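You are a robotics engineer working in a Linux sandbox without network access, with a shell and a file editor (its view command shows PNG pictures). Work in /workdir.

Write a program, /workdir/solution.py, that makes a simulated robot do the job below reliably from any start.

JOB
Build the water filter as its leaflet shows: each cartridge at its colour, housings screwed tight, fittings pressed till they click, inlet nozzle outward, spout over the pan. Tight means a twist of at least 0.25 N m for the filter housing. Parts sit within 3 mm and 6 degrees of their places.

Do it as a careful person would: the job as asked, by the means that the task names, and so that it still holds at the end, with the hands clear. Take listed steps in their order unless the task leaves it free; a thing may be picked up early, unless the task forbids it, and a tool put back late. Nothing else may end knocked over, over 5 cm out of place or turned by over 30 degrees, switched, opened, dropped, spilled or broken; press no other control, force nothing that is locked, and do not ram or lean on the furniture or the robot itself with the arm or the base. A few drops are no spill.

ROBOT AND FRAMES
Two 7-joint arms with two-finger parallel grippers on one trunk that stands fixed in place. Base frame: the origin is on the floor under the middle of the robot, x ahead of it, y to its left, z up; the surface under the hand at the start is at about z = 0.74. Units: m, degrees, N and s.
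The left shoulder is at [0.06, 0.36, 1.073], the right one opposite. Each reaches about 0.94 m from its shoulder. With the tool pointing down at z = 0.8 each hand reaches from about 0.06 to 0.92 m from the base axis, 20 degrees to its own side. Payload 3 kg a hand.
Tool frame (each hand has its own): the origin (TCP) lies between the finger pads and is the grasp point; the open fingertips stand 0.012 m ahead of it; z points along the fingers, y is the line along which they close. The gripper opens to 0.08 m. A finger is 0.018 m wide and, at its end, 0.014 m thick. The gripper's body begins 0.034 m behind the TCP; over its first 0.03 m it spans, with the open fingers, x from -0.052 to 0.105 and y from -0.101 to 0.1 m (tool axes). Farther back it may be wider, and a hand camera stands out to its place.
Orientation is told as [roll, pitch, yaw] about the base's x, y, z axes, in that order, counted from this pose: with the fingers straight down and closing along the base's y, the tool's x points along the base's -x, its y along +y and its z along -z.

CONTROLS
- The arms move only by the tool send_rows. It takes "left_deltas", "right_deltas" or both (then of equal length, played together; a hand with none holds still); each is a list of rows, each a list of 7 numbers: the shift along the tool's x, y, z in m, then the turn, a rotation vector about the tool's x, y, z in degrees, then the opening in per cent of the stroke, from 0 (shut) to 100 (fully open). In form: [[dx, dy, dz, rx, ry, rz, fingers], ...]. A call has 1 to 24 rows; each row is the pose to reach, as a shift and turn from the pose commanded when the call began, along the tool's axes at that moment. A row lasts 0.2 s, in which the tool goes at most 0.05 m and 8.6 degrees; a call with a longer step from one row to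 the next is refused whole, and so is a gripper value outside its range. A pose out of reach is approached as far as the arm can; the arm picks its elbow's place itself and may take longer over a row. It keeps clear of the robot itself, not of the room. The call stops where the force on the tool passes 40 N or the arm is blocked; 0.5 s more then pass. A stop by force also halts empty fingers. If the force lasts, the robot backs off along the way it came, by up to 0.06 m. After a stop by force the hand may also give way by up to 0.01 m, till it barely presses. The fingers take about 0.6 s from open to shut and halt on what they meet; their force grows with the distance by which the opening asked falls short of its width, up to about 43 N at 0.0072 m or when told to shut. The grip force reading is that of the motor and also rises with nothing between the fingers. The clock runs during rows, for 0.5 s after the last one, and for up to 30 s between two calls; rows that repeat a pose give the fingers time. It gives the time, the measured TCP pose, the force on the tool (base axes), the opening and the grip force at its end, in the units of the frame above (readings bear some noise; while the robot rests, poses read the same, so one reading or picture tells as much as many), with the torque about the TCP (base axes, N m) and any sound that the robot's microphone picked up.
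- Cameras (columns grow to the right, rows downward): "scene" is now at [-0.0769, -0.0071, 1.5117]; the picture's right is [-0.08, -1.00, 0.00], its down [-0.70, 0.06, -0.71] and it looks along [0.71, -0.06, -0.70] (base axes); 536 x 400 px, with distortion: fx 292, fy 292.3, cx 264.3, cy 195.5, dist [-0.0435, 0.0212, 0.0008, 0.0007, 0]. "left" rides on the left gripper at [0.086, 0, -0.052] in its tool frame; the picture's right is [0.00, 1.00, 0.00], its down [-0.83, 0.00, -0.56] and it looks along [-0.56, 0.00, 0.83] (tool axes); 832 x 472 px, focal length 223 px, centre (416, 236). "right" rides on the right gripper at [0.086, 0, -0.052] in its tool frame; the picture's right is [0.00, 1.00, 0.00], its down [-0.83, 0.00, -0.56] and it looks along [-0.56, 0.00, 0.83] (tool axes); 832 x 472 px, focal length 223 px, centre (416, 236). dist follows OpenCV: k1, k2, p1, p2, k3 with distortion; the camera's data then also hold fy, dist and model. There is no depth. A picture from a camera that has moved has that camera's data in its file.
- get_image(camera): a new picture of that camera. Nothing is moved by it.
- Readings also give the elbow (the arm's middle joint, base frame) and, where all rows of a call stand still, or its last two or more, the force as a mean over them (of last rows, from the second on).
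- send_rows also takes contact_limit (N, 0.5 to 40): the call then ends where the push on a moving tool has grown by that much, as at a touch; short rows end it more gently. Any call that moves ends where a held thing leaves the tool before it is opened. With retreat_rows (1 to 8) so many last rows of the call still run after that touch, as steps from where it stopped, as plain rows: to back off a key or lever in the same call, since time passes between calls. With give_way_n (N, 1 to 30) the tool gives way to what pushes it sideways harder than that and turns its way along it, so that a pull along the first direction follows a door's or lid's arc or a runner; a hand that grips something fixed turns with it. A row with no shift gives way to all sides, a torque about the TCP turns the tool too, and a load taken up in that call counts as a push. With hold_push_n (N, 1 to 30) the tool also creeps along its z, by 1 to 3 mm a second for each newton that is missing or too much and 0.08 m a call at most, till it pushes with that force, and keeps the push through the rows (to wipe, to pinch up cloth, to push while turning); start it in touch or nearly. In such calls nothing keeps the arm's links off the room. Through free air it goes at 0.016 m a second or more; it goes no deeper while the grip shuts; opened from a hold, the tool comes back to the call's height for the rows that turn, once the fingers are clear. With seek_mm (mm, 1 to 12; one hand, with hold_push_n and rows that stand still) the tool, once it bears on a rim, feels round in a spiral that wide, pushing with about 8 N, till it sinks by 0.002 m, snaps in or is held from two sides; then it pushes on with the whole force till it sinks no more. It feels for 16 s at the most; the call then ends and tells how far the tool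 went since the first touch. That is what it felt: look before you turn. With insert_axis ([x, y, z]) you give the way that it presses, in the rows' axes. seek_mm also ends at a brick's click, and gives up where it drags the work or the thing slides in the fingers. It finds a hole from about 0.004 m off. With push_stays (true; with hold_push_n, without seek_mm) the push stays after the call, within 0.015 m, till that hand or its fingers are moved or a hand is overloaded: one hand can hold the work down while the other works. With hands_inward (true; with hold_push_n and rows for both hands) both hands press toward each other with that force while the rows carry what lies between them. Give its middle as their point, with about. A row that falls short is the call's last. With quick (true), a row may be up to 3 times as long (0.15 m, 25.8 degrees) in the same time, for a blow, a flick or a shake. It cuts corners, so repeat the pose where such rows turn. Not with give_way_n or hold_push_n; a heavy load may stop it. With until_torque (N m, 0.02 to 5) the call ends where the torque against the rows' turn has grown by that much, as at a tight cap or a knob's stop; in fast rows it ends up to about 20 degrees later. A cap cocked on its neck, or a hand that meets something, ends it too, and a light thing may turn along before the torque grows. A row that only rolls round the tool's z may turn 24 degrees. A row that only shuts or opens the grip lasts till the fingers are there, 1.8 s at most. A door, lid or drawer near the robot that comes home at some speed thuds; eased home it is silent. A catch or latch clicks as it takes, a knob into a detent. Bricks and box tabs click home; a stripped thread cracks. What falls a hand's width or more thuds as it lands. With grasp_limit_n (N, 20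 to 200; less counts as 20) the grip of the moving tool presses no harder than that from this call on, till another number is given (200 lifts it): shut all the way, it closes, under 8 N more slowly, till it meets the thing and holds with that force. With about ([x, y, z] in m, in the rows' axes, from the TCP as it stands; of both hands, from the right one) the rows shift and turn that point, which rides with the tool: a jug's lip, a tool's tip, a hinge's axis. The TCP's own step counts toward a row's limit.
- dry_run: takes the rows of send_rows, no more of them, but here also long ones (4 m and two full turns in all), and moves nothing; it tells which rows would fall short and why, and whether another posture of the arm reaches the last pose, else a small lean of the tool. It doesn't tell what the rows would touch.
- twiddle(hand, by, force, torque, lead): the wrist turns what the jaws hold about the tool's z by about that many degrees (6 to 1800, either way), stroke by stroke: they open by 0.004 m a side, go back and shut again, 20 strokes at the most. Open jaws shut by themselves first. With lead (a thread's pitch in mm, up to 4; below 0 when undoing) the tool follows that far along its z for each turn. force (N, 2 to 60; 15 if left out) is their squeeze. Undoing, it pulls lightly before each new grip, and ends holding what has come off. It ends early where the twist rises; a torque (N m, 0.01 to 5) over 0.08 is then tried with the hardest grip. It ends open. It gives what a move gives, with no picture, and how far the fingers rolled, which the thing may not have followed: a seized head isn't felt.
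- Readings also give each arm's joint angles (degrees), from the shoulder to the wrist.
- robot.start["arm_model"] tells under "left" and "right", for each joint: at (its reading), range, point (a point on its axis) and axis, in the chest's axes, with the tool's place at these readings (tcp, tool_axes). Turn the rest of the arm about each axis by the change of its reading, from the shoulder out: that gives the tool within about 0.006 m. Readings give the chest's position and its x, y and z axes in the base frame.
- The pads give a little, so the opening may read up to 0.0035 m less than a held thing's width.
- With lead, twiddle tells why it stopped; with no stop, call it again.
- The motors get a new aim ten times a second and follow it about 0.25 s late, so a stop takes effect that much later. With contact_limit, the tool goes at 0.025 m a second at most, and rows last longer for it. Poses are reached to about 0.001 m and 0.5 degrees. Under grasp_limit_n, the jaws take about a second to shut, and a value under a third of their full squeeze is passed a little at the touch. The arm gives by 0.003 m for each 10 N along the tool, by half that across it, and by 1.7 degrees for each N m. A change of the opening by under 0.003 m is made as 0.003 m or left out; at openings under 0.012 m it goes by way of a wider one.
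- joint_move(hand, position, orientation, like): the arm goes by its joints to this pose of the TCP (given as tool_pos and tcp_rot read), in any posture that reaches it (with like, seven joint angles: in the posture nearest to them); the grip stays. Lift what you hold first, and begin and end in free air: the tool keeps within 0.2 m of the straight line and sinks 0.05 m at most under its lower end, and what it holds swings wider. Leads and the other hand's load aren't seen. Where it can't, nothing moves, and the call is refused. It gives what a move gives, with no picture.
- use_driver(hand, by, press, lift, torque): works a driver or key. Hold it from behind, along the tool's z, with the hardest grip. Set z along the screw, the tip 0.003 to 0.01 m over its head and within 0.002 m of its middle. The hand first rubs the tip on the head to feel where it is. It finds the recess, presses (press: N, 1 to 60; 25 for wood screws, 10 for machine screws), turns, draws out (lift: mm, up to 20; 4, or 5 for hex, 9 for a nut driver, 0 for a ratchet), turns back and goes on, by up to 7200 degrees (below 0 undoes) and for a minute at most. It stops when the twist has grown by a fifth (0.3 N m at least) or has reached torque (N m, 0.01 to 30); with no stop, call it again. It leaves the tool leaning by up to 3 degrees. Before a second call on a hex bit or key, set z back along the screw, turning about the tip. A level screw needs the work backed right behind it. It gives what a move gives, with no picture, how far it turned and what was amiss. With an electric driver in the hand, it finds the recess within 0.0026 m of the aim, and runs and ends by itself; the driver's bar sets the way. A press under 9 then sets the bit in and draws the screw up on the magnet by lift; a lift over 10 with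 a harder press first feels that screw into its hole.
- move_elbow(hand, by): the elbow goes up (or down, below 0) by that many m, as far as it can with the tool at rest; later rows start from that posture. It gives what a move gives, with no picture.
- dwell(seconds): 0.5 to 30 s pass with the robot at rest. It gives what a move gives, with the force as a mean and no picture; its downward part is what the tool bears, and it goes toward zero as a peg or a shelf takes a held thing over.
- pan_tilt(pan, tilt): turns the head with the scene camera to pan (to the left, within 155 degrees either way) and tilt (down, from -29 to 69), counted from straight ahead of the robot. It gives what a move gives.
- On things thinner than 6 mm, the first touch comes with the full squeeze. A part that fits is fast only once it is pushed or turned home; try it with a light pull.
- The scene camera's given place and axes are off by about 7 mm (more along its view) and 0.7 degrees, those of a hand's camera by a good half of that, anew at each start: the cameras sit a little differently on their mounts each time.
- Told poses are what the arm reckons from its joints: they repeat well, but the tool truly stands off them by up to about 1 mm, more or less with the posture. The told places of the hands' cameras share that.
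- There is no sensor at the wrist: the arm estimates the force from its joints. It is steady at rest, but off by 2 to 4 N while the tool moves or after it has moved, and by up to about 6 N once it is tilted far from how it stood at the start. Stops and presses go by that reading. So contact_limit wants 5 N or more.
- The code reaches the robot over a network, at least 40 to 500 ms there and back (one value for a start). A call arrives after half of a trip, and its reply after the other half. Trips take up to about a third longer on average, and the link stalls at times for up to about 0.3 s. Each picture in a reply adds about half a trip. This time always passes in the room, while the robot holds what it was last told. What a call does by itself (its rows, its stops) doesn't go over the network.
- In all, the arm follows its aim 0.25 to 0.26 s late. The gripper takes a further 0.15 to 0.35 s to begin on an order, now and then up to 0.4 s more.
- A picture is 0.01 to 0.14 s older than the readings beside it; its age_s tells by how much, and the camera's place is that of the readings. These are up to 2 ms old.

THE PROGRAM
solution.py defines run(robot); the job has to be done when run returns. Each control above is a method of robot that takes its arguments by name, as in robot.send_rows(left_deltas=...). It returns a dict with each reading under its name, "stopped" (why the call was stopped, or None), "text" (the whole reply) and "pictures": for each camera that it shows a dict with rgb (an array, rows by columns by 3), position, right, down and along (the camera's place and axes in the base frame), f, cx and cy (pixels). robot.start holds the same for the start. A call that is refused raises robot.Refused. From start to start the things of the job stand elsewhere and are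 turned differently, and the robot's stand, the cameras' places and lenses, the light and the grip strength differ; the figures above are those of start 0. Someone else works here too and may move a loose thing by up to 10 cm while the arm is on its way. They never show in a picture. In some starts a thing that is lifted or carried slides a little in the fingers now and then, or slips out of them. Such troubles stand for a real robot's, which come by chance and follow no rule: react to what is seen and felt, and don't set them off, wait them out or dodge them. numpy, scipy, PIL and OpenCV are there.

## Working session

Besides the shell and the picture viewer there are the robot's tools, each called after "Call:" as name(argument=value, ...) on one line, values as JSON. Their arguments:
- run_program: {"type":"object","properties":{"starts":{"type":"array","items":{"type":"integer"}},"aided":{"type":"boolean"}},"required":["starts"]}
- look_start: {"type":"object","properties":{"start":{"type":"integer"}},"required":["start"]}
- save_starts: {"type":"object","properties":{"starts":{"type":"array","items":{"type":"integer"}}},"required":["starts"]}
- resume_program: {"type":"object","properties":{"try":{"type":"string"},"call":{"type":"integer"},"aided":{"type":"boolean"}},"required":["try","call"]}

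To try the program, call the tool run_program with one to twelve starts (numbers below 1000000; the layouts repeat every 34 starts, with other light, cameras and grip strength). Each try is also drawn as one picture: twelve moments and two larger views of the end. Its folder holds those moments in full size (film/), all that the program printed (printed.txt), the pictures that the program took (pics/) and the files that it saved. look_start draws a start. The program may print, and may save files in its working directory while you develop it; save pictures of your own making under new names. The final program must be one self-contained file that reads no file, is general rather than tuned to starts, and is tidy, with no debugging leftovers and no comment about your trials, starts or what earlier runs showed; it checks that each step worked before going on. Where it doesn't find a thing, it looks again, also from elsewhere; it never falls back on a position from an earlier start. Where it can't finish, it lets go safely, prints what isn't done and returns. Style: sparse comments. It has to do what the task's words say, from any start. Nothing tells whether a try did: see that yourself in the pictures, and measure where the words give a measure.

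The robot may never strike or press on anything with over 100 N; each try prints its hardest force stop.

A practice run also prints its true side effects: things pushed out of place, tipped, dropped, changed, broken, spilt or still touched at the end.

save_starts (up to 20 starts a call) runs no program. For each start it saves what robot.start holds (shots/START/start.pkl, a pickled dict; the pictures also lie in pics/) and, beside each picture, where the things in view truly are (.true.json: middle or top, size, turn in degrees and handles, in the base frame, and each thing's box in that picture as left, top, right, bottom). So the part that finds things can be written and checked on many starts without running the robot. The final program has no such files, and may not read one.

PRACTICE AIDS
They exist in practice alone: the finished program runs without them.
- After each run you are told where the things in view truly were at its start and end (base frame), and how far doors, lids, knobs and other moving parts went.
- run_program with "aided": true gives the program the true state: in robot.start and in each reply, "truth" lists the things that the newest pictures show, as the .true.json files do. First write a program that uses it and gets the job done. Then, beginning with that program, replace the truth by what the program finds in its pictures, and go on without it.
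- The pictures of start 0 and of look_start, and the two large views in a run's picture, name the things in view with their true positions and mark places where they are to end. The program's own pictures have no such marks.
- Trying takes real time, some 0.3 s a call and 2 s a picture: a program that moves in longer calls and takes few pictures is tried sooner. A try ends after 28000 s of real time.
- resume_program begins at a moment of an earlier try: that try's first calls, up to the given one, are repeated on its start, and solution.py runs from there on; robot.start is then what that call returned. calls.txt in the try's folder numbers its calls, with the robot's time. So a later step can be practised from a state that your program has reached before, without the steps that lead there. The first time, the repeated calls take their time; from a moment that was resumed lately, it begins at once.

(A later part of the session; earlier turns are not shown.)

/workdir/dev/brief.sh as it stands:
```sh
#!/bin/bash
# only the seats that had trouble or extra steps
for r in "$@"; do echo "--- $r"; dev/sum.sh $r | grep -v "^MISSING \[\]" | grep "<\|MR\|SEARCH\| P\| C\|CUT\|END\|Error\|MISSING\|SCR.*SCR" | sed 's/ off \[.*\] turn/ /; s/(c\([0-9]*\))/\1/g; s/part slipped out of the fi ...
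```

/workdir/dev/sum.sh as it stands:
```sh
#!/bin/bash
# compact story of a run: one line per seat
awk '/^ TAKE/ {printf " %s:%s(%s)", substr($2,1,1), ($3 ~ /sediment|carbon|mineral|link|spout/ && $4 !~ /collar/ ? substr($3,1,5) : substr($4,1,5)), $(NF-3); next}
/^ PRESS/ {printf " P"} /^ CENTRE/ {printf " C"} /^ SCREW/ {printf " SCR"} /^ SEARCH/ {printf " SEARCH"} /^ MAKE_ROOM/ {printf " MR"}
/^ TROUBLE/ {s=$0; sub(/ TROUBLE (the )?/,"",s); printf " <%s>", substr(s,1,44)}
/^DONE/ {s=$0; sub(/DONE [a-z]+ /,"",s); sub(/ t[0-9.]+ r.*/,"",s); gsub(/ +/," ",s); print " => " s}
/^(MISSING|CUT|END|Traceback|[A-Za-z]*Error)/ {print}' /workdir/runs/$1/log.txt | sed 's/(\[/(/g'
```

Call:
run_program(starts=[29,30,31,32,33,15,21,22,23,26])

```text
start 29: the program ran to its end; ended at 2364 s after 1089 calls; force stops 0; side effects: none; picture: runs/032_start29/film.png
truly, at the start (base frame, m): sealing ring middle [0.583, 0.335, 0.76], turned -90.0 degrees; sediment cartridge middle [0.699, 0.293, 0.796], turned -51.0 degrees; sealing ring middle [0.583, 0.245, 0.76], turned -90.0 degrees; carbon cartridge middle [0.704, 0.216, 0.796], turned 166.0 degrees; sealing ring middle [0.678, -0.37, 0.76], turned -90.0 degrees; mineral cartridge middle [0.656, 0.366, 0.796], turned -50.0 degrees; inlet sieve middle [0.823, -0.245, 0.753], turned 121.0 degrees; drip pan middle [0.568, -0.243, 0.758], turned 68.0 degrees; drip grid middle [0.428, -0.393, 0.752], turned -132.0 degrees; spout collar middle [0.763, -0.335, 0.762], turned -90.0 degrees; filter housing middle [0.748, 0.384, 0.776], turned 17.0 degrees; filter housing middle [0.803, 0.281, 0.775], turned 0.0 degrees; filter housing middle [0.765, 0.184, 0.809], turned -90.0 degrees; link tube middle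 [0.78, -0.149, 0.756], turned -159.0 degrees; link tube middle [0.758, 0.025, 0.764], turned -4.0 degrees; inlet elbow middle [0.757, -0.266, 0.76], turned -25.0 degrees
truly, at the end (base frame, m): sealing ring middle [0.668, 0.12, 0.781], turned -116.0 degrees; sediment cartridge middle [0.668, 0.12, 0.838], turned -72.0 degrees; carbon cartridge middle [0.668, 0.036, 0.838], turned 141.0 degrees; sealing ring middle [0.668, -0.05, 0.781], turned -49.0 degrees; mineral cartridge middle [0.668, -0.05, 0.838], turned -96.0 degrees; drip pan middle [0.589, -0.14, 0.788], turned 90.0 degrees; drip grid middle [0.59, -0.14, 0.795], turned -90.0 degrees; spout collar middle [0.673, -0.139, 0.783], turned 90.0 degrees; filter housing middle [0.668, 0.036, 0.843], turned -112.0 degrees; filter housing middle [0.668, -0.049, 0.843], turned -35.0 degrees; filter housing middle [0.668, 0.121, 0.843], turned 88.0 degrees; link tube middle [0.578, 0.022, 0.798], turned 90.0 degrees; link tube middle [0.578, 0.088, 0.798], turned 90.0 degrees; inlet elbow middle [0.578, 0.154, 0.799], turned -91.0 degrees; flush stopper middle [0.578, -0.028, 0.795], turned 38.0 degrees; tap knob middle [0.578, -0.07, 0.811], turned -69.0 degrees

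start 30: the program ran to its end; ended at 1987 s after 1078 calls; force stops 0; side effects: none; picture: runs/032_start30/film.png
truly, at the start (base frame, m): sealing ring middle [0.583, 0.335, 0.76], turned -90.0 degrees; sediment cartridge middle [0.668, 0.292, 0.796], turned -90.0 degrees; sealing ring middle [0.583, 0.245, 0.76], turned -90.0 degrees; carbon cartridge middle [0.668, 0.224, 0.796], turned -90.0 degrees; sealing ring middle [0.678, -0.37, 0.76], turned -90.0 degrees; mineral cartridge middle [0.668, 0.36, 0.796], turned -90.0 degrees; inlet sieve middle [0.724, -0.376, 0.762], turned -1.0 degrees; drip pan middle [0.593, -0.25, 0.758], turned -90.0 degrees; drip grid middle [0.562, -0.38, 0.761], turned -134.0 degrees; spout collar middle [0.763, -0.335, 0.762], turned -90.0 degrees; filter housing middle [0.754, 0.385, 0.776], turned 88.0 degrees; filter housing middle [0.814, 0.262, 0.775], turned -52.0 degrees; filter housing middle [0.765, 0.184, 0.809], turned -90.0 degrees; link tube middle [0.816, 0.079, 0.752], turned 2.0 degrees; link tube middle [0.792, -0.016, 0.756], turned -151.0 degrees; inlet elbow middle [0.835, -0.302, 0.751], turned -155.0 degrees
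truly, at the end (base frame, m): sealing ring middle [0.669, 0.12, 0.781], turned -115.0 degrees; sediment cartridge middle [0.669, 0.121, 0.838], turned -101.0 degrees; carbon cartridge middle [0.668, 0.036, 0.838], turned -99.0 degrees; mineral cartridge middle [0.668, -0.049, 0.838], turned -124.0 degrees; drip pan middle [0.589, -0.139, 0.788], turned -90.0 degrees; drip grid middle [0.59, -0.139, 0.795], turned -90.0 degrees; spout collar middle [0.673, -0.139, 0.783], turned 145.0 degrees; filter housing middle [0.669, 0.036, 0.843], turned -7.0 degrees; filter housing middle [0.669, -0.049, 0.843], turned 100.0 degrees; filter housing middle [0.669, 0.121, 0.843], turned 95.0 degrees; link tube middle [0.579, 0.022, 0.798], turned 90.0 degrees; link tube middle [0.579, 0.088, 0.797], turned 89.0 degrees; inlet elbow middle [0.579, 0.155, 0.799], turned -90.0 degrees; flush stopper middle [0.579, -0.028, 0.794], turned 158.0 degrees; tap knob middle [0.579, -0.07, 0.811], turned -65.0 degrees; filter spout middle [0.633, -0.14, 0.86], turned -89.0 degrees

start 31: the program ran to its end; ended at 1993 s after 997 calls; force stops 0; side effects: none; picture: runs/032_start31/film.png
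truly, at the start (base frame, m): sealing ring middle [0.633, 0.285, 0.76], turned -90.0 degrees; sediment cartridge middle [0.719, 0.226, 0.796], turned 133.0 degrees; sealing ring middle [0.633, 0.195, 0.76], turned -90.0 degrees; carbon cartridge middle [0.718, 0.174, 0.796], turned -90.0 degrees; sealing ring middle [0.728, -0.42, 0.76], turned -90.0 degrees; mineral cartridge middle [0.738, 0.34, 0.796], turned -55.0 degrees; inlet sieve middle [0.773, -0.352, 0.762], turned 164.0 degrees; drip pan middle [0.459, -0.24, 0.749], turned 119.0 degrees; drip grid middle [0.655, -0.447, 0.761], turned -170.0 degrees; spout collar middle [0.813, -0.385, 0.762], turned -90.0 degrees; filter housing middle [0.849, 0.347, 0.775], turned 0.0 degrees; filter housing middle [0.815, 0.222, 0.809], turned -90.0 degrees; filter housing middle [0.842, 0.143, 0.775], turned 0.0 degrees; link tube middle [0.867, -0.022, 0.752], turned 1.0 degrees; link tube middle [0.801, -0.065, 0.756], turned -57.0 degrees; inlet elbow middle [0.728, -0.296, 0.769], turned -90.0 degrees
truly, at the end (base frame, m): sealing ring middle [0.719, -0.015, 0.781], turned -92.0 degrees; sediment cartridge middle [0.72, 0.069, 0.838], turned 132.0 degrees; carbon cartridge middle [0.719, -0.015, 0.838], turned -95.0 degrees; mineral cartridge middle [0.718, -0.1, 0.838], turned -54.0 degrees; drip pan middle [0.638, -0.188, 0.788], turned 89.0 degrees; drip grid middle [0.639, -0.187, 0.795], turned -91.0 degrees; spout collar middle [0.722, -0.19, 0.783], turned -119.0 degrees; filter housing middle [0.718, -0.1, 0.843], turned 36.0 degrees; filter housing middle [0.72, 0.07, 0.843], turned 68.0 degrees; filter housing middle [0.719, -0.015, 0.843], turned -6.0 degrees; link tube middle [0.629, -0.028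, 0.798], turned 89.0 degrees; link tube middle [0.63, 0.038, 0.798], turned 89.0 degrees; inlet elbow middle [0.631, 0.104, 0.799], turned -93.0 degrees; flush stopper middle [0.629, -0.078, 0.795], turned -135.0 degrees; tap knob middle [0.628, -0.12, 0.811], turned 141.0 degrees; filter spout middle [0.681, -0.191, 0.86], turned -89.0 degrees

start 32: the program ran to its end; ended at 2066 s after 1068 calls; force stops 0; side effects: none; picture: runs/032_start32/film.png
truly, at the start (base frame, m): sealing ring middle [0.583, 0.285, 0.76], turned -90.0 degrees; sediment cartridge middle [0.679, 0.222, 0.796], turned 96.0 degrees; sealing ring middle [0.583, 0.195, 0.76], turned -90.0 degrees; carbon cartridge middle [0.668, 0.174, 0.796], turned -90.0 degrees; sealing ring middle [0.678, -0.42, 0.76], turned -90.0 degrees; mineral cartridge middle [0.668, 0.31, 0.796], turned -90.0 degrees; inlet sieve middle [0.822, -0.35, 0.745], turned 90.0 degrees; drip pan middle [0.511, -0.298, 0.754], turned 63.0 degrees; drip grid middle [0.574, -0.424, 0.761], turned 41.0 degrees; spout collar middle [0.763, -0.385, 0.762], turned -90.0 degrees; filter housing middle [0.765, 0.31, 0.809], turned -90.0 degrees; filter housing middle [0.762, 0.193, 0.776], turned -58.0 degrees; filter housing middle [0.846, 0.077, 0.767], turned -4.0 degrees; link tube middle [0.824, -0.013, 0.752], turned -57.0 degrees; link tube middle [0.753, -0.189, 0.756], turned 145.0 degrees; inlet elbow middle [0.678, -0.296, 0.769], turned -90.0 degrees
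truly, at the end (base frame, m): sediment cartridge middle [0.669, 0.07, 0.838], turned 91.0 degrees; sealing ring middle [0.668, -0.014, 0.781], turned -90.0 degrees; carbon cartridge middle [0.668, -0.015, 0.838], turned -100.0 degrees; mineral cartridge middle [0.667, -0.1, 0.838], turned -122.0 degrees; drip pan middle [0.588, -0.189, 0.788], turned 90.0 degrees; drip grid middle [0.589, -0.189, 0.795], turned 90.0 degrees; spout collar middle [0.672, -0.189, 0.783], turned -91.0 degrees; filter housing middle [0.669, 0.07, 0.843], turned 67.0 degrees; filter housing middle [0.668, -0.015, 0.843], turned -59.0 degrees; filter housing middle [0.668, -0.1, 0.843], turned -49.0 degrees; link tube middle [0.578, -0.028, 0.798], turned 90.0 degrees; link tube middle [0.579, 0.038, 0.797], turned 89.0 degrees; inlet elbow middle [0.579, 0.105, 0.799], turned -90.0 degrees; flush stopper middle [0.578, -0.078, 0.795], turned 161.0 degrees; tap knob middle [0.578, -0.12, 0.811], turned -166.0 degrees; filter spout middle [0.631, -0.189, 0.86], turned -90.0 degrees

start 33: the program ran to its end; ended at 1963 s after 983 calls; force stops 0; side effects: none; picture: runs/032_start33/film.png
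truly, at the start (base frame, m): sealing ring middle [0.583, 0.385, 0.76], turned -90.0 degrees; sediment cartridge middle [0.649, 0.35, 0.796], turned 128.0 degrees; sealing ring middle [0.583, 0.295, 0.76], turned -90.0 degrees; carbon cartridge middle [0.7, 0.284, 0.796], turned -79.0 degrees; sealing ring middle [0.678, -0.32, 0.76], turned -90.0 degrees; mineral cartridge middle [0.668, 0.41, 0.796], turned -90.0 degrees; inlet sieve middle [0.798, -0.237, 0.762], turned -119.0 degrees; drip pan middle [0.555, -0.187, 0.758], turned -155.0 degrees; drip grid middle [0.511, -0.315, 0.757], turned 31.0 degrees; spout collar middle [0.763, -0.285, 0.762], turned -90.0 degrees; filter housing middle [0.782, 0.434, 0.775], turned 0.0 degrees; filter housing middle [0.774, 0.324, 0.775], turned 0.0 degrees; filter housing middle [0.813, 0.234, 0.775], turned -47.0 degrees; link tube middle [0.757, 0.172, 0.756], turned -98.0 degrees; link tube middle [0.804, 0.066, 0.756], turned 101.0 degrees; inlet elbow middle [0.678, -0.196, 0.769], turned -90.0 degrees
truly, at the end (base frame, m): sediment cartridge middle [0.668, 0.17, 0.838], turned 119.0 degrees; carbon cartridge middle [0.667, 0.085, 0.838], turned -99.0 degrees; mineral cartridge middle [0.667, 0.0, 0.838], turned -138.0 degrees; drip pan middle [0.589, -0.089, 0.788], turned -90.0 degrees; drip grid middle [0.589, -0.089, 0.795], turned 90.0 degrees; spout collar middle [0.673, -0.089, 0.783], turned -117.0 degrees; filter housing middle [0.668, 0.001, 0.843], turned 38.0 degrees; filter housing middle [0.668, 0.086, 0.843], turned 40.0 degrees; filter housing middle [0.668, 0.171, 0.843], turned 167.0 degrees; link tube middle [0.578, 0.071, 0.798], turned 90.0 degrees; link tube middle [0.578, 0.137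, 0.798], turned 90.0 degrees; inlet elbow middle [0.578, 0.204, 0.799], turned -90.0 degrees; flush stopper middle [0.578, 0.021, 0.795], turned -160.0 degrees; tap knob middle [0.578, -0.021, 0.811], turned -111.0 degrees; filter spout middle [0.632, -0.09, 0.86], turned -90.0 degrees

start 15: the program ran to its end; ended at 2097 s after 988 calls; force stops 0; side effects: none; picture: runs/032_start15/film.png
truly, at the start (base frame, m): sealing ring middle [0.583, 0.485, 0.76], turned -90.0 degrees; sediment cartridge middle [0.668, 0.442, 0.796], turned -90.0 degrees; sealing ring middle [0.583, 0.395, 0.76], turned -90.0 degrees; carbon cartridge middle [0.668, 0.374, 0.796], turned -90.0 degrees; sealing ring middle [0.678, -0.22, 0.76], turned -90.0 degrees; mineral cartridge middle [0.735, 0.542, 0.796], turned 144.0 degrees; inlet sieve middle [0.644, -0.108, 0.762], turned 105.0 degrees; drip pan middle [0.407, 0.037, 0.749], turned 19.0 degrees; drip grid middle [0.594, -0.235, 0.761], turned 15.0 degrees; spout collar middle [0.763, -0.185, 0.762], turned -90.0 degrees; filter housing middle [0.819, 0.501, 0.773], turned 0.0 degrees; filter housing middle [0.782, 0.406, 0.775], turned 0.0 degrees; filter housing middle [0.765, 0.334, 0.809], turned -90.0 degrees; link tube middle [0.829, 0.156, 0.747], turned 83.0 degrees; link tube middle [0.763, 0.031, 0.766], turned 93.0 degrees; inlet elbow middle [0.678, -0.096, 0.769], turned -90.0 degrees
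truly, at the end (base frame, m): sealing ring middle [0.669, 0.27, 0.781], turned -116.0 degrees; sediment cartridge middle [0.668, 0.269, 0.838], turned -100.0 degrees; sealing ring middle [0.668, 0.185, 0.781], turned -115.0 degrees; carbon cartridge middle [0.668, 0.184, 0.838], turned -119.0 degrees; mineral cartridge middle [0.668, 0.1, 0.838], turned 88.0 degrees; drip pan middle [0.589, 0.011, 0.788], turned 90.0 degrees; drip grid middle [0.589, 0.01, 0.795], turned 90.0 degrees; spout collar middle [0.673, 0.01, 0.783], turned 150.0 degrees; filter housing middle [0.668, 0.1, 0.843], turned 68.0 degrees; filter housing middle [0.668, 0.185, 0.843], turned -23.0 degrees; filter housing middle [0.669, 0.27, 0.843], turned 50.0 degrees; link tube middle [0.578, 0.171, 0.798], turned 90.0 degrees; link tube middle [0.579, 0.237, 0.798], turned 90.0 degrees; inlet elbow middle [0.578, 0.303, 0.799], turned -89.0 degrees; flush stopper middle [0.578, 0.121, 0.795], turned -178.0 degrees; tap knob middle [0.578, 0.079, 0.811], turned -53.0 degrees

start 21: the program ran to its end; ended at 3705 s after 1808 calls; force stops 0; side effects: none; picture: runs/032_start21/film.png
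truly, at the start (base frame, m): sealing ring middle [0.583, 0.485, 0.76], turned -90.0 degrees; sediment cartridge middle [0.689, 0.428, 0.796], turned 144.0 degrees; sealing ring middle [0.583, 0.395, 0.76], turned -90.0 degrees; carbon cartridge middle [0.693, 0.366, 0.796], turned -30.0 degrees; sealing ring middle [0.678, -0.22, 0.76], turned -90.0 degrees; mineral cartridge middle [0.694, 0.517, 0.796], turned -91.0 degrees; inlet sieve middle [0.63, -0.288, 0.749], turned 33.0 degrees; drip pan middle [0.573, -0.095, 0.758], turned -144.0 degrees; drip grid middle [0.553, -0.2, 0.761], turned -127.0 degrees; spout collar middle [0.763, -0.185, 0.762], turned -90.0 degrees; filter housing middle [0.796, 0.538, 0.775], turned -47.0 degrees; filter housing middle [0.765, 0.422, 0.809], turned -90.0 degrees; filter housing middle [0.765, 0.334, 0.809], turned -90.0 degrees; link tube middle [0.825, 0.089, 0.752], turned -42.0 degrees; link tube middle [0.744, 0.147, 0.756], turned -53.0 degrees; inlet elbow middle [0.766, -0.26, 0.76], turned -73.0 degrees
truly, at the end (base frame, m): sealing ring middle [0.667, 0.271, 0.781], turned -123.0 degrees; sediment cartridge middle [0.666, 0.271, 0.838], turned 112.0 degrees; sealing ring middle [0.667, 0.101, 0.781], turned -87.0 degrees; carbon cartridge middle [0.667, 0.185, 0.838], turned -37.0 degrees; sealing ring middle [0.667, 0.186, 0.781], turned -27.0 degrees; mineral cartridge middle [0.667, 0.101, 0.838], turned -138.0 degrees; drip pan middle [0.589, 0.011, 0.788], turned -90.0 degrees; drip grid middle [0.59, 0.012, 0.795], turned -90.0 degrees; spout collar middle [0.673, 0.011, 0.783], turned -131.0 degrees; filter housing middle [0.668, 0.101, 0.843], turned 25.0 degrees; filter housing middle [0.667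, 0.271, 0.843], turned 79.0 degrees; filter housing middle [0.667, 0.186, 0.843], turned 65.0 degrees; link tube middle [0.577, 0.238, 0.798], turned 90.0 degrees; link tube middle [0.578, 0.172, 0.799], turned 90.0 degrees; inlet elbow middle [0.577, 0.304, 0.799], turned -92.0 degrees; flush stopper middle [0.577, 0.122, 0.795], turned -43.0 degrees

start 22: the program ran to its end; ended at 2369 s after 1178 calls; force stops 0; side effects: none; picture: runs/032_start22/film.png
truly, at the start (base frame, m): sealing ring middle [0.633, 0.385, 0.76], turned -90.0 degrees; sediment cartridge middle [0.707, 0.348, 0.796], turned 102.0 degrees; sealing ring middle [0.633, 0.295, 0.76], turned -90.0 degrees; carbon cartridge middle [0.727, 0.26, 0.796], turned 125.0 degrees; sealing ring middle [0.728, -0.32, 0.76], turned -90.0 degrees; mineral cartridge middle [0.744, 0.416, 0.796], turned -147.0 degrees; inlet sieve middle [0.758, -0.269, 0.762], turned -104.0 degrees; drip pan middle [0.619, -0.185, 0.758], turned 24.0 degrees; drip grid middle [0.51, -0.119, 0.752], turned 120.0 degrees; spout collar middle [0.813, -0.285, 0.762], turned -90.0 degrees; filter housing middle [0.815, 0.41, 0.809], turned -90.0 degrees; filter housing middle [0.815, 0.322, 0.809], turned -90.0 degrees; filter housing middle [0.815, 0.234, 0.809], turned -90.0 degrees; link tube middle [0.862, 0.157, 0.753], turned -31.0 degrees; link tube middle [0.888, 0.064, 0.747], turned -123.0 degrees; inlet elbow middle [0.728, -0.196, 0.769], turned -90.0 degrees
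truly, at the end (base frame, m): sediment cartridge middle [0.719, 0.17, 0.838], turned 81.0 degrees; carbon cartridge middle [0.719, 0.085, 0.838], turned 123.0 degrees; mineral cartridge middle [0.719, 0.0, 0.838], turned 172.0 degrees; drip pan middle [0.64, -0.09, 0.788], turned 90.0 degrees; drip grid middle [0.641, -0.089, 0.795], turned 90.0 degrees; spout collar middle [0.724, -0.089, 0.783], turned -150.0 degrees; filter housing middle [0.719, 0.086, 0.843], turned 42.0 degrees; filter housing middle [0.719, 0.171, 0.843], turned 82.0 degrees; filter housing middle [0.719, 0.001, 0.843], turned 53.0 degrees; link tube middle [0.629, 0.072, 0.798], turned 90.0 degrees; link tube middle [0.629, 0.138, 0.798], turned 90.0 degrees; inlet elbow middle [0.629, 0.204, 0.799], turned -90.0 degrees; flush stopper middle [0.629, 0.022, 0.795], turned -114.0 degrees; tap knob middle [0.629, -0.02, 0.811], turned 71.0 degrees; filter spout middle [0.683, -0.09, 0.86], turned -89.0 degrees

start 23: the program ran to its end; ended at 2120 s after 1182 calls; force stops 0; side effects: none; picture: runs/032_start23/film.png
truly, at the start (base frame, m): sealing ring middle [0.633, 0.285, 0.76], turned -90.0 degrees; sediment cartridge middle [0.762, 0.248, 0.796], turned 163.0 degrees; sealing ring middle [0.633, 0.195, 0.76], turned -90.0 degrees; carbon cartridge middle [0.753, 0.188, 0.796], turned -65.0 degrees; sealing ring middle [0.728, -0.42, 0.76], turned -90.0 degrees; mineral cartridge middle [0.7, 0.299, 0.796], turned 151.0 degrees; inlet sieve middle [0.869, -0.468, 0.753], turned 41.0 degrees; drip pan middle [0.585, -0.298, 0.758], turned 95.0 degrees; drip grid middle [0.583, -0.437, 0.757], turned 146.0 degrees; spout collar middle [0.813, -0.385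, 0.762], turned -90.0 degrees; filter housing middle [0.842, 0.306, 0.775], turned 0.0 degrees; filter housing middle [0.867, 0.213, 0.774], turned -27.0 degrees; filter housing middle [0.815, 0.134, 0.809], turned -90.0 degrees; link tube middle [0.89, -0.145, 0.747], turned 91.0 degrees; link tube middle [0.891, 0.049, 0.747], turned -126.0 degrees; inlet elbow middle [0.728, -0.296, 0.769], turned -90.0 degrees
truly, at the end (base frame, m): sealing ring middle [0.719, -0.1, 0.781], turned -88.0 degrees; sediment cartridge middle [0.72, 0.07, 0.838], turned 140.0 degrees; sealing ring middle [0.719, 0.07, 0.781], turned -111.0 degrees; carbon cartridge middle [0.719, -0.015, 0.838], turned -83.0 degrees; sealing ring middle [0.719, -0.014, 0.781], turned -55.0 degrees; mineral cartridge middle [0.719, -0.1, 0.838], turned 87.0 degrees; drip pan middle [0.639, -0.189, 0.788], turned 90.0 degrees; drip grid middle [0.64, -0.189, 0.795], turned 90.0 degrees; spout collar middle [0.723, -0.19, 0.783], turned -120.0 degrees; filter housing middle [0.72, -0.015, 0.843], turned -34.0 degrees; filter housing middle [0.719, -0.1, 0.843], turned 58.0 degrees; filter housing middle [0.72, 0.07, 0.843], turned 86.0 degrees; link tube middle [0.63, 0.038, 0.798], turned 90.0 degrees; link tube middle [0.63, -0.028, 0.798], turned 90.0 degrees; inlet elbow middle [0.63, 0.105, 0.799], turned -91.0 degrees; flush stopper middle [0.629, -0.078, 0.795], turned -146.0 degrees

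start 26: the program ran to its end; ended at 2422 s after 1226 calls; force stops 0; side effects: none; picture: runs/032_start26/film.png
truly, at the start (base frame, m): sealing ring middle [0.583, 0.285, 0.76], turned -90.0 degrees; sediment cartridge middle [0.649, 0.247, 0.796], turned -159.0 degrees; sealing ring middle [0.583, 0.195, 0.76], turned -90.0 degrees; carbon cartridge middle [0.737, 0.215, 0.796], turned 69.0 degrees; sealing ring middle [0.678, -0.42, 0.76], turned -90.0 degrees; mineral cartridge middle [0.666, 0.343, 0.796], turned -86.0 degrees; inlet sieve middle [0.79, -0.332, 0.762], turned 2.0 degrees; drip pan middle [0.43, -0.258, 0.749], turned 38.0 degrees; drip grid middle [0.524, -0.392, 0.759], turned 84.0 degrees; spout collar middle [0.763, -0.385, 0.762], turned -90.0 degrees; filter housing middle [0.754, 0.342, 0.775], turned 90.0 degrees; filter housing middle [0.851, 0.244, 0.768], turned 0.0 degrees; filter housing middle [0.765, 0.134, 0.809], turned -90.0 degrees; link tube middle [0.786, -0.002, 0.756], turned 112.0 degrees; link tube middle [0.761, -0.193, 0.756], turned 163.0 degrees; inlet elbow middle [0.748, -0.467, 0.76], turned 143.0 degrees
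truly, at the end (base frame, m): sealing ring middle [0.67, 0.069, 0.781], turned -148.0 degrees; sediment cartridge middle [0.669, 0.07, 0.838], turned -161.0 degrees; sealing ring middle [0.668, -0.1, 0.781], turned -124.0 degrees; carbon cartridge middle [0.668, -0.015, 0.838], turned 44.0 degrees; sealing ring middle [0.668, -0.016, 0.781], turned -27.0 degrees; mineral cartridge middle [0.668, -0.1, 0.838], turned -107.0 degrees; drip pan middle [0.589, -0.189, 0.788], turned 90.0 degrees; drip grid middle [0.59, -0.189, 0.795], turned 90.0 degrees; spout collar middle [0.673, -0.19, 0.783], turned -60.0 degrees; filter housing middle [0.669, -0.015, 0.843], turned -126.0 degrees; filter housing middle [0.668, -0.1, 0.843], turned -31.0 degrees; filter housing middle [0.669, 0.07, 0.843], turned 94.0 degrees; link tube middle [0.579, 0.037, 0.798], turned 90.0 degrees; link tube middle [0.579, -0.029, 0.798], turned -90.0 degrees; inlet elbow middle [0.579, 0.104, 0.799], turned -90.0 degrees; flush stopper middle [0.578, -0.079, 0.795], turned -176.0 degrees
```

```bash
cd /workdir; W=700 dev/brief.sh 032_start{29,30,31,32,33,15,21,22,23,26}; grep BEARING runs/032_start*/log.txt | cut -c6-120
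```

```text
--- 032_start29
 f:stopp174 <flush stopper lies otherwise than it seemed> f:stopp197 <flush stopper lies otherwise than it seemed> f:stopp220 d:stopp249 => stopper  0.0 [c282
 f:valve282 d:valve317 <slip> SEARCH d:valve361 => valve  0.0 [c396
 d:housi876 SCR SCR SCR SCR d:housi969 <hous holds against a pull> SCR => housing  0.6 [c999
END [c1089 t2363.9 r2566 u438]
--- 032_start30
 MR f:spout211 f:stopp244 d:stopp275 => stopper  0.0 [c313
 d:housi959 <hous lies otherwise than it seemed> d:housi983 SCR => housing  0.8 [c1034
END [c1078 t1987.2 r2502 u504]
--- 032_start31
 f:link40 d:link69 <stopped row 2> => tube  0.0 [c102
 d:ring585 P => ring  0.2 [c634
 d:housi885 SCR SCR => housing  0.6 [c954
END [c995 t1992.7 r2209 u370]
--- 032_start32
 MR s:housi72 <stopped row 6> MR f:housi105 f:link138 s:link170 d:link205 => tube  0.0 [c237
 f:sieve237 <inlet sieve lies otherwise than it seemed> s:sieve261 d:sieve297 => sieve  1.4 [c331
END [c1068 t2065.9 r2328 u420]
--- 032_start33
 MR s:housi238 d:stopp275 => stopper  0.0 [c307
 d:colla416 d:colla452 <spout collar lies otherwise than it seemed> => collar  0.0 [c481
END [c983 t1962.5 r2234 u390]
--- 032_start15
 f:valve268 <fingers have missed the tap valve> f:valve304 d:valve333 P => valve  0.0 [c388
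END [c988 t2097.0 r2224 u379]
--- 032_start21
 s:sieve203 <slip> SEARCH f:sieve257 d:sieve290 => sieve  2.8 [c328
 MR s:housi328 f:stopp360 d:stopp392 <slip> SEARCH f:stopp444 d:stopp474 <slip> SEARCH MR <flush stopper can't be got at> MR <flush stopper can't be got at> MR <flush stopper can't be got at> MR <flush stopper can't be got at> MR <flush stopper can't be got at> MR <flush stopper can't be got at> MR <flush stopper can't be got at> f:valve701 <slip> SEARCH f:valve747 <slip> SEARCH d:valve793 P => valve  0.0 [c850
 MR <flush stopper can't be got at> MR <flush stopper can't be got at> MR <flush stopper can't be got at> MR <flush stopper can't be got at> MR <flush stopper can't be got at> MR <flush stopper can't be got at> f:stopp1119 d:stopp1151 => stopper  0.0 [c1213
 d:colla1213 <slip> SEARCH d:colla1265 => collar  3.8 [c1303
END [c1808 t3704.7 r3830 u1172]
--- 032_start22
 MR s:housi106 f:link139 s:link171 d:link206 => tube  0.0 [c237
 f:stopp324 <fingers have missed the flush stopper> MR f:spout362 d:stopp393 => stopper  0.0 [c427
 d:valve427 d:valve538 P => valve  0.0 [c585
END [c1178 t2369.0 r2428 u414]
--- 032_start23
 MR f:valve104 MR s:housi139 MR f:housi172 f:link207 <fingers have missed the link tube> MR s:carbo242 f:link272 <fingers have missed the link tube> f:link314 <fingers have missed the link tube> f:link348 s:link377 d:link411 => tube  0.0 [c439
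END [c1182 t2119.6 r2441 u461]
--- 032_start26
 MR s:housi264 f:stopp296 d:stopp328 => stopper  0.0 [c366
 f:valve366 <fingers have met something> f:valve400 d:valve429 => valve  0.0 [c463
 f:elbow463 <stopped row 5> f:elbow491 s:elbow521 d:elbow558 => elbow  0.6 [c594
 d:ring695 P => ring  0.3 [c746
 f:grid825 <drip grid lies otherwise than it seemed> d:grid847 => grid  0.1 [c879
 d:housi1090 <place is out of reach> d:housi1125 SCR => housing  1.0 [c1182
END [c1226 t2421.9 r2464 u446]
032_start15/log.txt:  BEARING v67 inlet elbow 1.7 (-49.9 149.9 799.9) tilt 0.1 q 0.75 e 0.65 f 0.93 s 1.5 lead 1.00
032_start15/log.txt:  BEARING v160 spout -0.1 (45.1 -134.8 860.4) tilt 0.2 q 0.61 e 0.51 f 0.58 s 2.0 lead 1.00
032_start21/log.txt:  BEARING v178 inlet elbow -1.6 (-50.0 149.9 799.7) tilt 0.1 q 0.66 e 0.56 f 0.91 s 1.7 lead 1.
032_start21/log.txt:  BEARING v333 spout 0.7 (45.1 -134.8 860.6) tilt 0.1 q 0.66 e 0.56 f 0.54 s 2.0 lead 1.00
032_start22/log.txt:  BEARING v80 inlet elbow -0.2 (-50.0 149.9 799.9) tilt 0.2 q 0.71 e 0.61 f 0.91 s 1.7 lead 1.0
032_start22/log.txt:  BEARING v173 spout 0.2 (44.9 -135.5 860.5) tilt 0.2 q 0.59 e 0.49 f 0.69 s 3.1 lead 1.00
032_start23/log.txt:  BEARING v96 inlet elbow -1.0 (-49.9 149.9 800.0) tilt 0.1 q 0.69 e 0.59 f 0.59 s 1.7 lead 1.0
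032_start23/log.txt:  BEARING v189 spout 0.0 (45.3 -135.6 860.6) tilt 0.1 q 0.60 e 0.50 f 0.47 s 2.1 lead 1.00
032_start26/log.txt:  BEARING v90 inlet elbow 0.6 (-49.9 149.8 799.9) tilt 0.1 q 0.70 e 0.60 f 0.94 s 1.6 lead 1.00
032_start26/log.txt:  BEARING v196 spout 0.5 (45.0 -135.1 860.4) tilt 0.2 q 0.64 e 0.54 f 0.54 s 2.0 lead 1.00
032_start29/log.txt:  BEARING v78 inlet elbow -1.0 (-49.9 149.9 800.0) tilt 0.1 q 0.72 e 0.62 f 0.81 s 1.7 lead 1.0
032_start29/log.txt:  BEARING v181 spout -0.1 (45.0 -135.1 860.4) tilt 0.1 q 0.66 e 0.56 f 0.53 s 2.0 lead 1.00
032_start30/log.txt:  BEARING v73 inlet elbow 0.3 (-49.9 149.8 799.9) tilt 0.1 q 0.70 e 0.60 f 0.90 s 1.7 lead 1.00
032_start30/log.txt:  BEARING v176 spout -0.3 (44.8 -135.4 860.2) tilt 0.4 q 0.56 e 0.46 f 0.63 s 2.4 lead 1.00
032_start31/log.txt:  BEARING v63 inlet elbow -2.3 (-50.1 149.2 799.7) tilt 0.1 q 0.72 e 0.62 f 0.92 s 1.7 lead 1.0
032_start31/log.txt:  BEARING v161 spout 0.5 (44.7 -135.3 860.5) tilt 0.1 q 0.54 e 0.44 f 0.62 s 2.0 lead 1.00
032_start32/log.txt:  BEARING v74 inlet elbow 0.5 (-51.3 148.8 800.0) tilt 0.1 q 0.57 e 0.47 f 0.90 s 1.6 lead 1.00
032_start32/log.txt:  BEARING v171 spout -0.0 (45.2 -135.1 860.7) tilt 0.4 q 0.60 e 0.50 f 0.59 s 2.0 lead 1.00
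032_start33/log.txt:  BEARING v63 inlet elbow -0.4 (-49.9 149.9 799.9) tilt 0.1 q 0.73 e 0.63 f 0.93 s 1.7 lead 1.0
032_start33/log.txt:  BEARING v161 spout 0.4 (45.3 -134.9 860.5) tilt 0.3 q 0.67 e 0.57 f 0.54 s 2.0 lead 1.00
```

View /workdir/runs/032_start21/film.png

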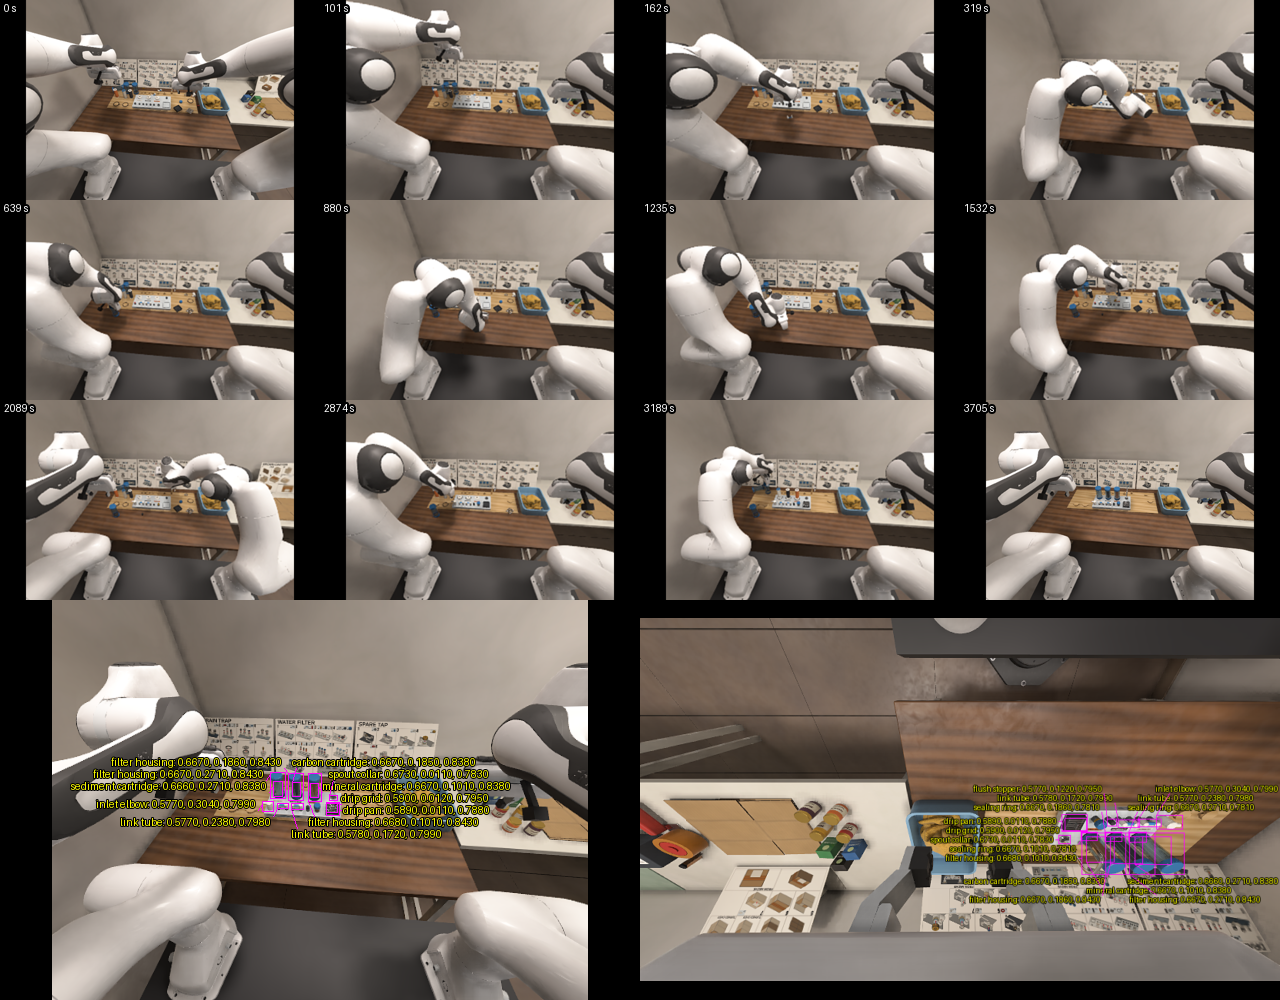

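```bash
cd /workdir; cat dev/lg.sh; awk '/^== filter housing/{n++} n>=1' runs/032_start29/log.txt | awk '/c876/{f=1} f' | grep -v "send_  \|joint \|dwell" | head -90 | cut -c1-330
```

```text
#!/bin/bash
# lg.sh RUN level(0 top,1 skills,2 fits,3 details,4 calls) [from call] [to call]
awk -v L=${2:-1} -v A=${3:-0} -v B=${4:-99999} '{ if (match($0,/\[c[0-9]+ /)) c=substr($0,RSTART+2,RLENGTH-3)+0; else if (match($0,/^    c[0-9]+ /)) c=substr($0,6,RLENGTH-6)+0; match($0,/^ */); if (c>=A && c<=B && (RLENGTH<=L || (L>=2 && $0 ~ /! / && $0 !~ /touch/))) print }' /workdir/runs/$1/log.txt | cut -c1-${W:-260}
== filter housing (40.0 125.0 844.0) [c876 t1601.8 r1965 u361]
DONE filter housing off [-0.4  0.8  0.8] turn 0.7 [c876 t1601.8 r1965 u361]
== filter housing (40.0 40.0 844.0) [c876 t1601.8 r1965 u361]
  plan direct filter housing (175.1 286.4 776.6) tilt 90  2.7 l w55+16 lean 30 19.6s
  plan direct filter housing (119.9 389.4 776.6) tilt 90  2.6 l w55+16 lean 30 29.7s
 TAKE direct filter housing 2.6 l w55+16 lean 30 tcp (-0.1 -2.0 52.4) [c876 t1601.8 r2014 u377]
   audit v148 filt 0.65/0.62/1.1 filt 0.61/0.91/1.4
  LOCATE v[148, 149] filter housing (119.9 389.4 776.6) -> (121.3 388.2 776.6) tilt 90 turn 0.1 q 0.72 e 0.62 f 0.90 s 2.8 lead 1.00
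   audit v149 filt 0.63/0.87/1.4
    c886 1631.0 l send_ {'contact_limit': 7} p=(71.3 372.8 778.8) F=[2.0, 0.0, 2.0] gap=72.2 
    c888 1634.7 l send_ {'contact_limit': 10} p=(70.9 373.0 787.1) F=[2.0, -1.0, 0.0] gap=55.0 
  INHAND v150 (-44.1 0.0 28.0) d [ 5.6 -0.   6.7] r [ 0.  1. -0.] #7 q 0.93 e 0.83 f 0.92 s 1.8 lead 1.00
 INSERT filter housing [c891 t1636.9 r2030 u378]
  carried to (40.0 40.0 851.5) tilt 0 lean 59 [c895 t1647.5 r2041 u380]
    c896 1648.3 l send_ {'contact_limit': 6} p=(34.7 31.9 1007.0) F=[3.0, -1.0, 3.0] gap=53.0 
  INHAND v151 (-38.5 -0.0 34.7) d [ 0.2  0.  -0.1] r [0. 0. 0.] #0 q 0.88 e 0.78 f 0.81 s 1.9 lead 1.00
   register [0.3 0.2] -0.2 n 74 e 0.68
    c899 1654.2 l send_ {'contact_limit': 6} p=(34.4 32.3 930.8) F=[3.0, -0.0, 3.0] gap=53.0 
  INHAND v152 (-38.3 -0.0 34.5) d [ 0.  0. -0.] r [ 0. -0. -0.] #0 q 0.92 e 0.82 f 0.90 s 1.9 lead 1.00
   register [0.3 0.1] -0.9 n 346 e 0.66
    c903 1661.3 l send_ {'contact_limit': 5} p=(35.1 31.3 903.5) F=[3.0, -1.0, 2.0] gap=53.0 ! ['stopped in row 18 (left hand): touch']
   lower 5 N -> 9.0 clicks 1 xy [ 0.5 -0.4]
   register [-0.3  0.1] -0.7 n 1310 e 0.68
  LOCATE v[153, 154] filter housing (40.6 39.7 853.0) -> (39.5 40.3 844.3) tilt 1 turn 0.6 q 0.71 e 0.61 f 0.90 s 2.4 lead 1.00
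== filter housing (40.0 40.0 844.0) [c913 t1673.6 r2066 u383]
 SCREW filter housing [c913 t1673.6 r2066 u383]
    c917 1682.1 l send_ {'contact_limit': 8} p=(39.3 40.5 898.0) F=[4.0, -2.0, 1.0] gap=72.0 
    c918 1749.4 l twidd {'by': 1200, 'force': 20, 'torque': 0.45, 'lead': 3} p=(38.6 41.0 899.9) F=[2.0, -0.0, 1.0] gap=69.0 ! ['fingers rolled: 1110.0', 'strokes: 7']
   register [-0.7 -0.1] -1.3 n 1419 e 0.64
  LOCATE v[155, 156] filter housing (39.5 40.3 846.4) -> (39.2 39.6 845.0) tilt 1 turn 0.7 q 0.65 e 0.55 f 0.86 s 3.2 lead 1.00
== filter housing (40.0 40.0 844.0) [c927 t1759.8 r2124 u386]
 SCREW filter housing [c927 t1759.8 r2124 u386]
    c933 1771.0 l send_ {'contact_limit': 8} p=(39.9 39.3 898.7) F=[2.0, -1.0, 2.0] gap=71.8 
    c934 1836.5 l twidd {'by': 1200, 'force': 20, 'torque': 0.45, 'lead': 3} p=(38.1 40.9 899.9) F=[3.0, 0.0, 2.0] gap=69.1 ! ['fingers rolled: 990.0', 'strokes: 7']
   register [-0.2  0.2] -0.4 n 1342 e 0.65
  LOCATE v[157, 158] filter housing (39.2 39.6 846.4) -> (38.4 39.9 845.1) tilt 1 turn 0.6 q 0.62 e 0.52 f 0.78 s 2.9 lead 1.00
== filter housing (40.0 40.0 844.0) [c943 t1847.0 r2192 u389]
 SCREW filter housing [c943 t1847.0 r2192 u389]
    c946 1854.1 l send_ {'contact_limit': 8} p=(39.6 39.8 898.3) F=[2.0, -1.0, 2.0] gap=72.2 
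    c947 1918.5 l twidd {'by': 1200, 'force': 20, 'torque': 0.45, 'lead': 3} p=(39.3 40.3 900.0) F=[2.0, -2.0, 0.0] gap=69.6 ! ['fingers rolled: 1010.0', 'strokes: 7']
   register [-0.1  0.3] -0.4 n 1335 e 0.66
  LOCATE v[159, 160] filter housing (38.4 39.9 846.5) -> (38.6 39.1 845.0) tilt 1 turn 0.3 q 0.63 e 0.53 f 0.78 s 3.0 lead 1.00
== filter housing (40.0 40.0 844.0) [c956 t1929.1 r2251 u391]
 SCREW filter housing [c956 t1929.1 r2251 u391]
    c959 1936.0 l send_ {'contact_limit': 8} p=(39.6 39.4 898.8) F=[4.0, -1.0, 1.0] gap=72.6 
    c960 2001.3 l twidd {'by': 1200, 'force': 20, 'torque': 0.45, 'lead': 3} p=(39.0 39.4 900.6) F=[3.0, -1.0, 1.0] gap=69.4 ! ['fingers rolled: 1010.0', 'strokes: 7']
   register [-0.6  0. ] -1.3 n 1558 e 0.65
  LOCATE v[161, 162] filter housing (38.6 39.1 847.1) -> (39.2 39.5 844.9) tilt 1 turn 0.1 q 0.65 e 0.55 f 0.83 s 3.1 lead 1.00
== filter housing (40.0 40.0 844.0) [c969 t2011.8 r2310 u393]
  plan direct filter housing (39.2 39.5 844.9) tilt 1  0.7 l w51+16 lean 1 24.2s
 TAKE direct filter housing 0.7 l w51+16 lean 1 tcp (0.0 0.0 35.4) [c969 t2011.8 r2335 u408]
   audit v163 filt 0.54/0.72/1.3 spou 0.57/0.46/0.7
  LOCATE v[163, 164] filter housing (39.2 39.5 844.9) -> (41.2 42.6 845.2) tilt 0 turn 0.6 q 0.60 e 0.50 f 0.75 s 2.7 lead 1.00
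   audit v164 filt 0.46/0.60/1.5
    c981 2043.2 l send_ {'contact_limit': 7} p=(41.8 42.8 880.8) F=[1.0, -1.0, 2.0] gap=67.4 
    c983 2046.5 l send_ {'contact_limit': 10} p=(41.9 43.2 885.8) F=[0.0, -0.0, 2.0] gap=52.0 ! ['stopped in row 4 (left hand): touch']
    c984 2047.9 l send_ {'contact_limit': 5} p=(41.8 43.2 885.8) F=[1.0, -1.0, 1.0] gap=52.0 ! ['stopped in row 3 (left hand): touch']
 TROUBLE the filter housing holds against a pull
 RECOVER filter housing [c986 t2050.5 r2352 u410]
== filter housing (40.0 40.0 844.0) [c986 t2050.5 r2352 u410]
 SCREW filter housing [c986 t2050.5 r2352 u410]
    c990 2057.0 l send_ {'contact_limit': 8} p=(41.0 40.9 903.9) F=[2.0, -0.0, 2.0] gap=72.0 
    c991 2069.7 l twidd {'by': -450, 'force': 30, 'torque': 0.8, 'lead': -3} p=(40.8 41.6 904.0) F=[2.0, -2.0, 1.0] gap=69.1 ! ['fingers rolled: -3.0', 'strokes: 2', 'stopped: the twist at the wrist rose to the torque asked for']
    c992 2142.7 l twidd {'by': 1200, 'force': 20, 'torque': 0.45, 'lead': 3} p=(40.6 40.1 899.5) F=[3.0, -1.0, -0.0] gap=68.8 ! ['fingers rolled: 889.0', 'strokes: 8', 'stopped: the twist at the wrist rose to the torque asked for']
   register [-0.1  0.3] -0.6 n 1706 e 0.71
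  LOCATE v[165, 166] filter housing (41.6 42.9 846.0) -> (39.4 40.1 844.8) tilt 1 turn 0.6 q 0.67 e 0.57 f 0.81 s 3.1 lead 1.00
== filter housing (40.0 40.0 844.0) [c999 t2150.0 r2420 u412]
DONE filter housing off [-0.6  0.1  0.8] turn 0.6 [c999 t2150.0 r2420 u412]
== filter housing (40.0 -45.0 844.0) [c999 t2150.0 r2420 u412]
  plan direct filter housing (175.1 286.4 776.6) tilt 90  2.4 l w55+16 lean 52 7.8s
 TAKE direct filter housing 2.4 l w55+16 lean 52 tcp (0.0 0.0 52.4) [c999 t2150.0 r2428 u419]
   audit v167 filt 0.59/0.92/0.8 spou 0.67/0.49/0.6
  LOCATE v[167, 168] filter housing (175.1 286.4 776.6) -> (174.7 285.3 776.6) tilt 90 turn 0.2 q 0.68 e 0.58 f 0.92 s 1.7 lead 0.18
   audit v168 filt 0.51/0.88/0.9
    c1011 2175.9 l send_ {'contact_limit': 7} p=(156.4 334.4 776.9) F=[3.0, -1.0, 0.0] gap=71.8 
    c1013 2179.4 l send_ {'contact_limit': 10} p=(156.3 334.2 784.5) F=[2.0, -0.0, -2.0] gap=54.1 
  INHAND v169 (31.6 0.0 41.8) d [-0.5 -0.2  0.1] r [ 0.1 -1.6 -0.1] #0 q 0.68 e 0.58 f 0.79 s 1.0 lead 1.00
 INSERT filter housing [c1016 t2181.7 r2441 u421]
  carried to (40.0 -45.0 851.5) tilt 0 lean 36 [c1019 t2191.8 r2448 u423]
    c1020 2192.8 l send_ {'contact_limit': 6} p=(40.7 -45.4 1008.6) F=[3.0, -1.0, 1.0] gap=54.1 
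  INHAND v170 (31.2 -0.2 41.9) d [-0.1 -0.   0.2] r [ 0.  -0.2 -0. ] #0 q 0.74 e 0.64 f 0.82 s 1.0 lead 1.00
   register [-0.5  0.1] -1.3 n 164 e 0.75
    c1023 2198.8 l send_ {'contact_limit': 6} p=(40.4 -45.7 932.0) F=[3.0, -0.0, 1.0] gap=54.1 
  INHAND v171 (31.0 -0.2 42.1) d [-0.   0.1  0. ] r [-0.1  0.   0. ] #0 q 0.73 e 0.63 f 0.70 s 0.9 lead 1.00
   register [-0.4 -0.3] -0.6 n 316 e 0.74
    c1027 2205.7 l send_ {'contact_limit': 5} p=(40.8 -45.1 904.3) F=[3.0, -0.0, 0.0] gap=54.1 ! ['stopped in row 17 (left hand): touch']
   lower 5 N -> 8.0 clicks 1 xy [-0.   0.3]
   register [-0.2  0.1] -2.3 n 1122 e 0.69
  LOCATE v[172, 173] filter housing (40.2 -44.9 852.0) -> (40.0 -44.7 852.3) tilt 0 turn 0.6 q 0.67 e 0.57 f 0.71 s 2.5 lead 1.00
== filter housing (40.0 -45.0 844.0) [c1035 t2214.9 r2465 u425]
```

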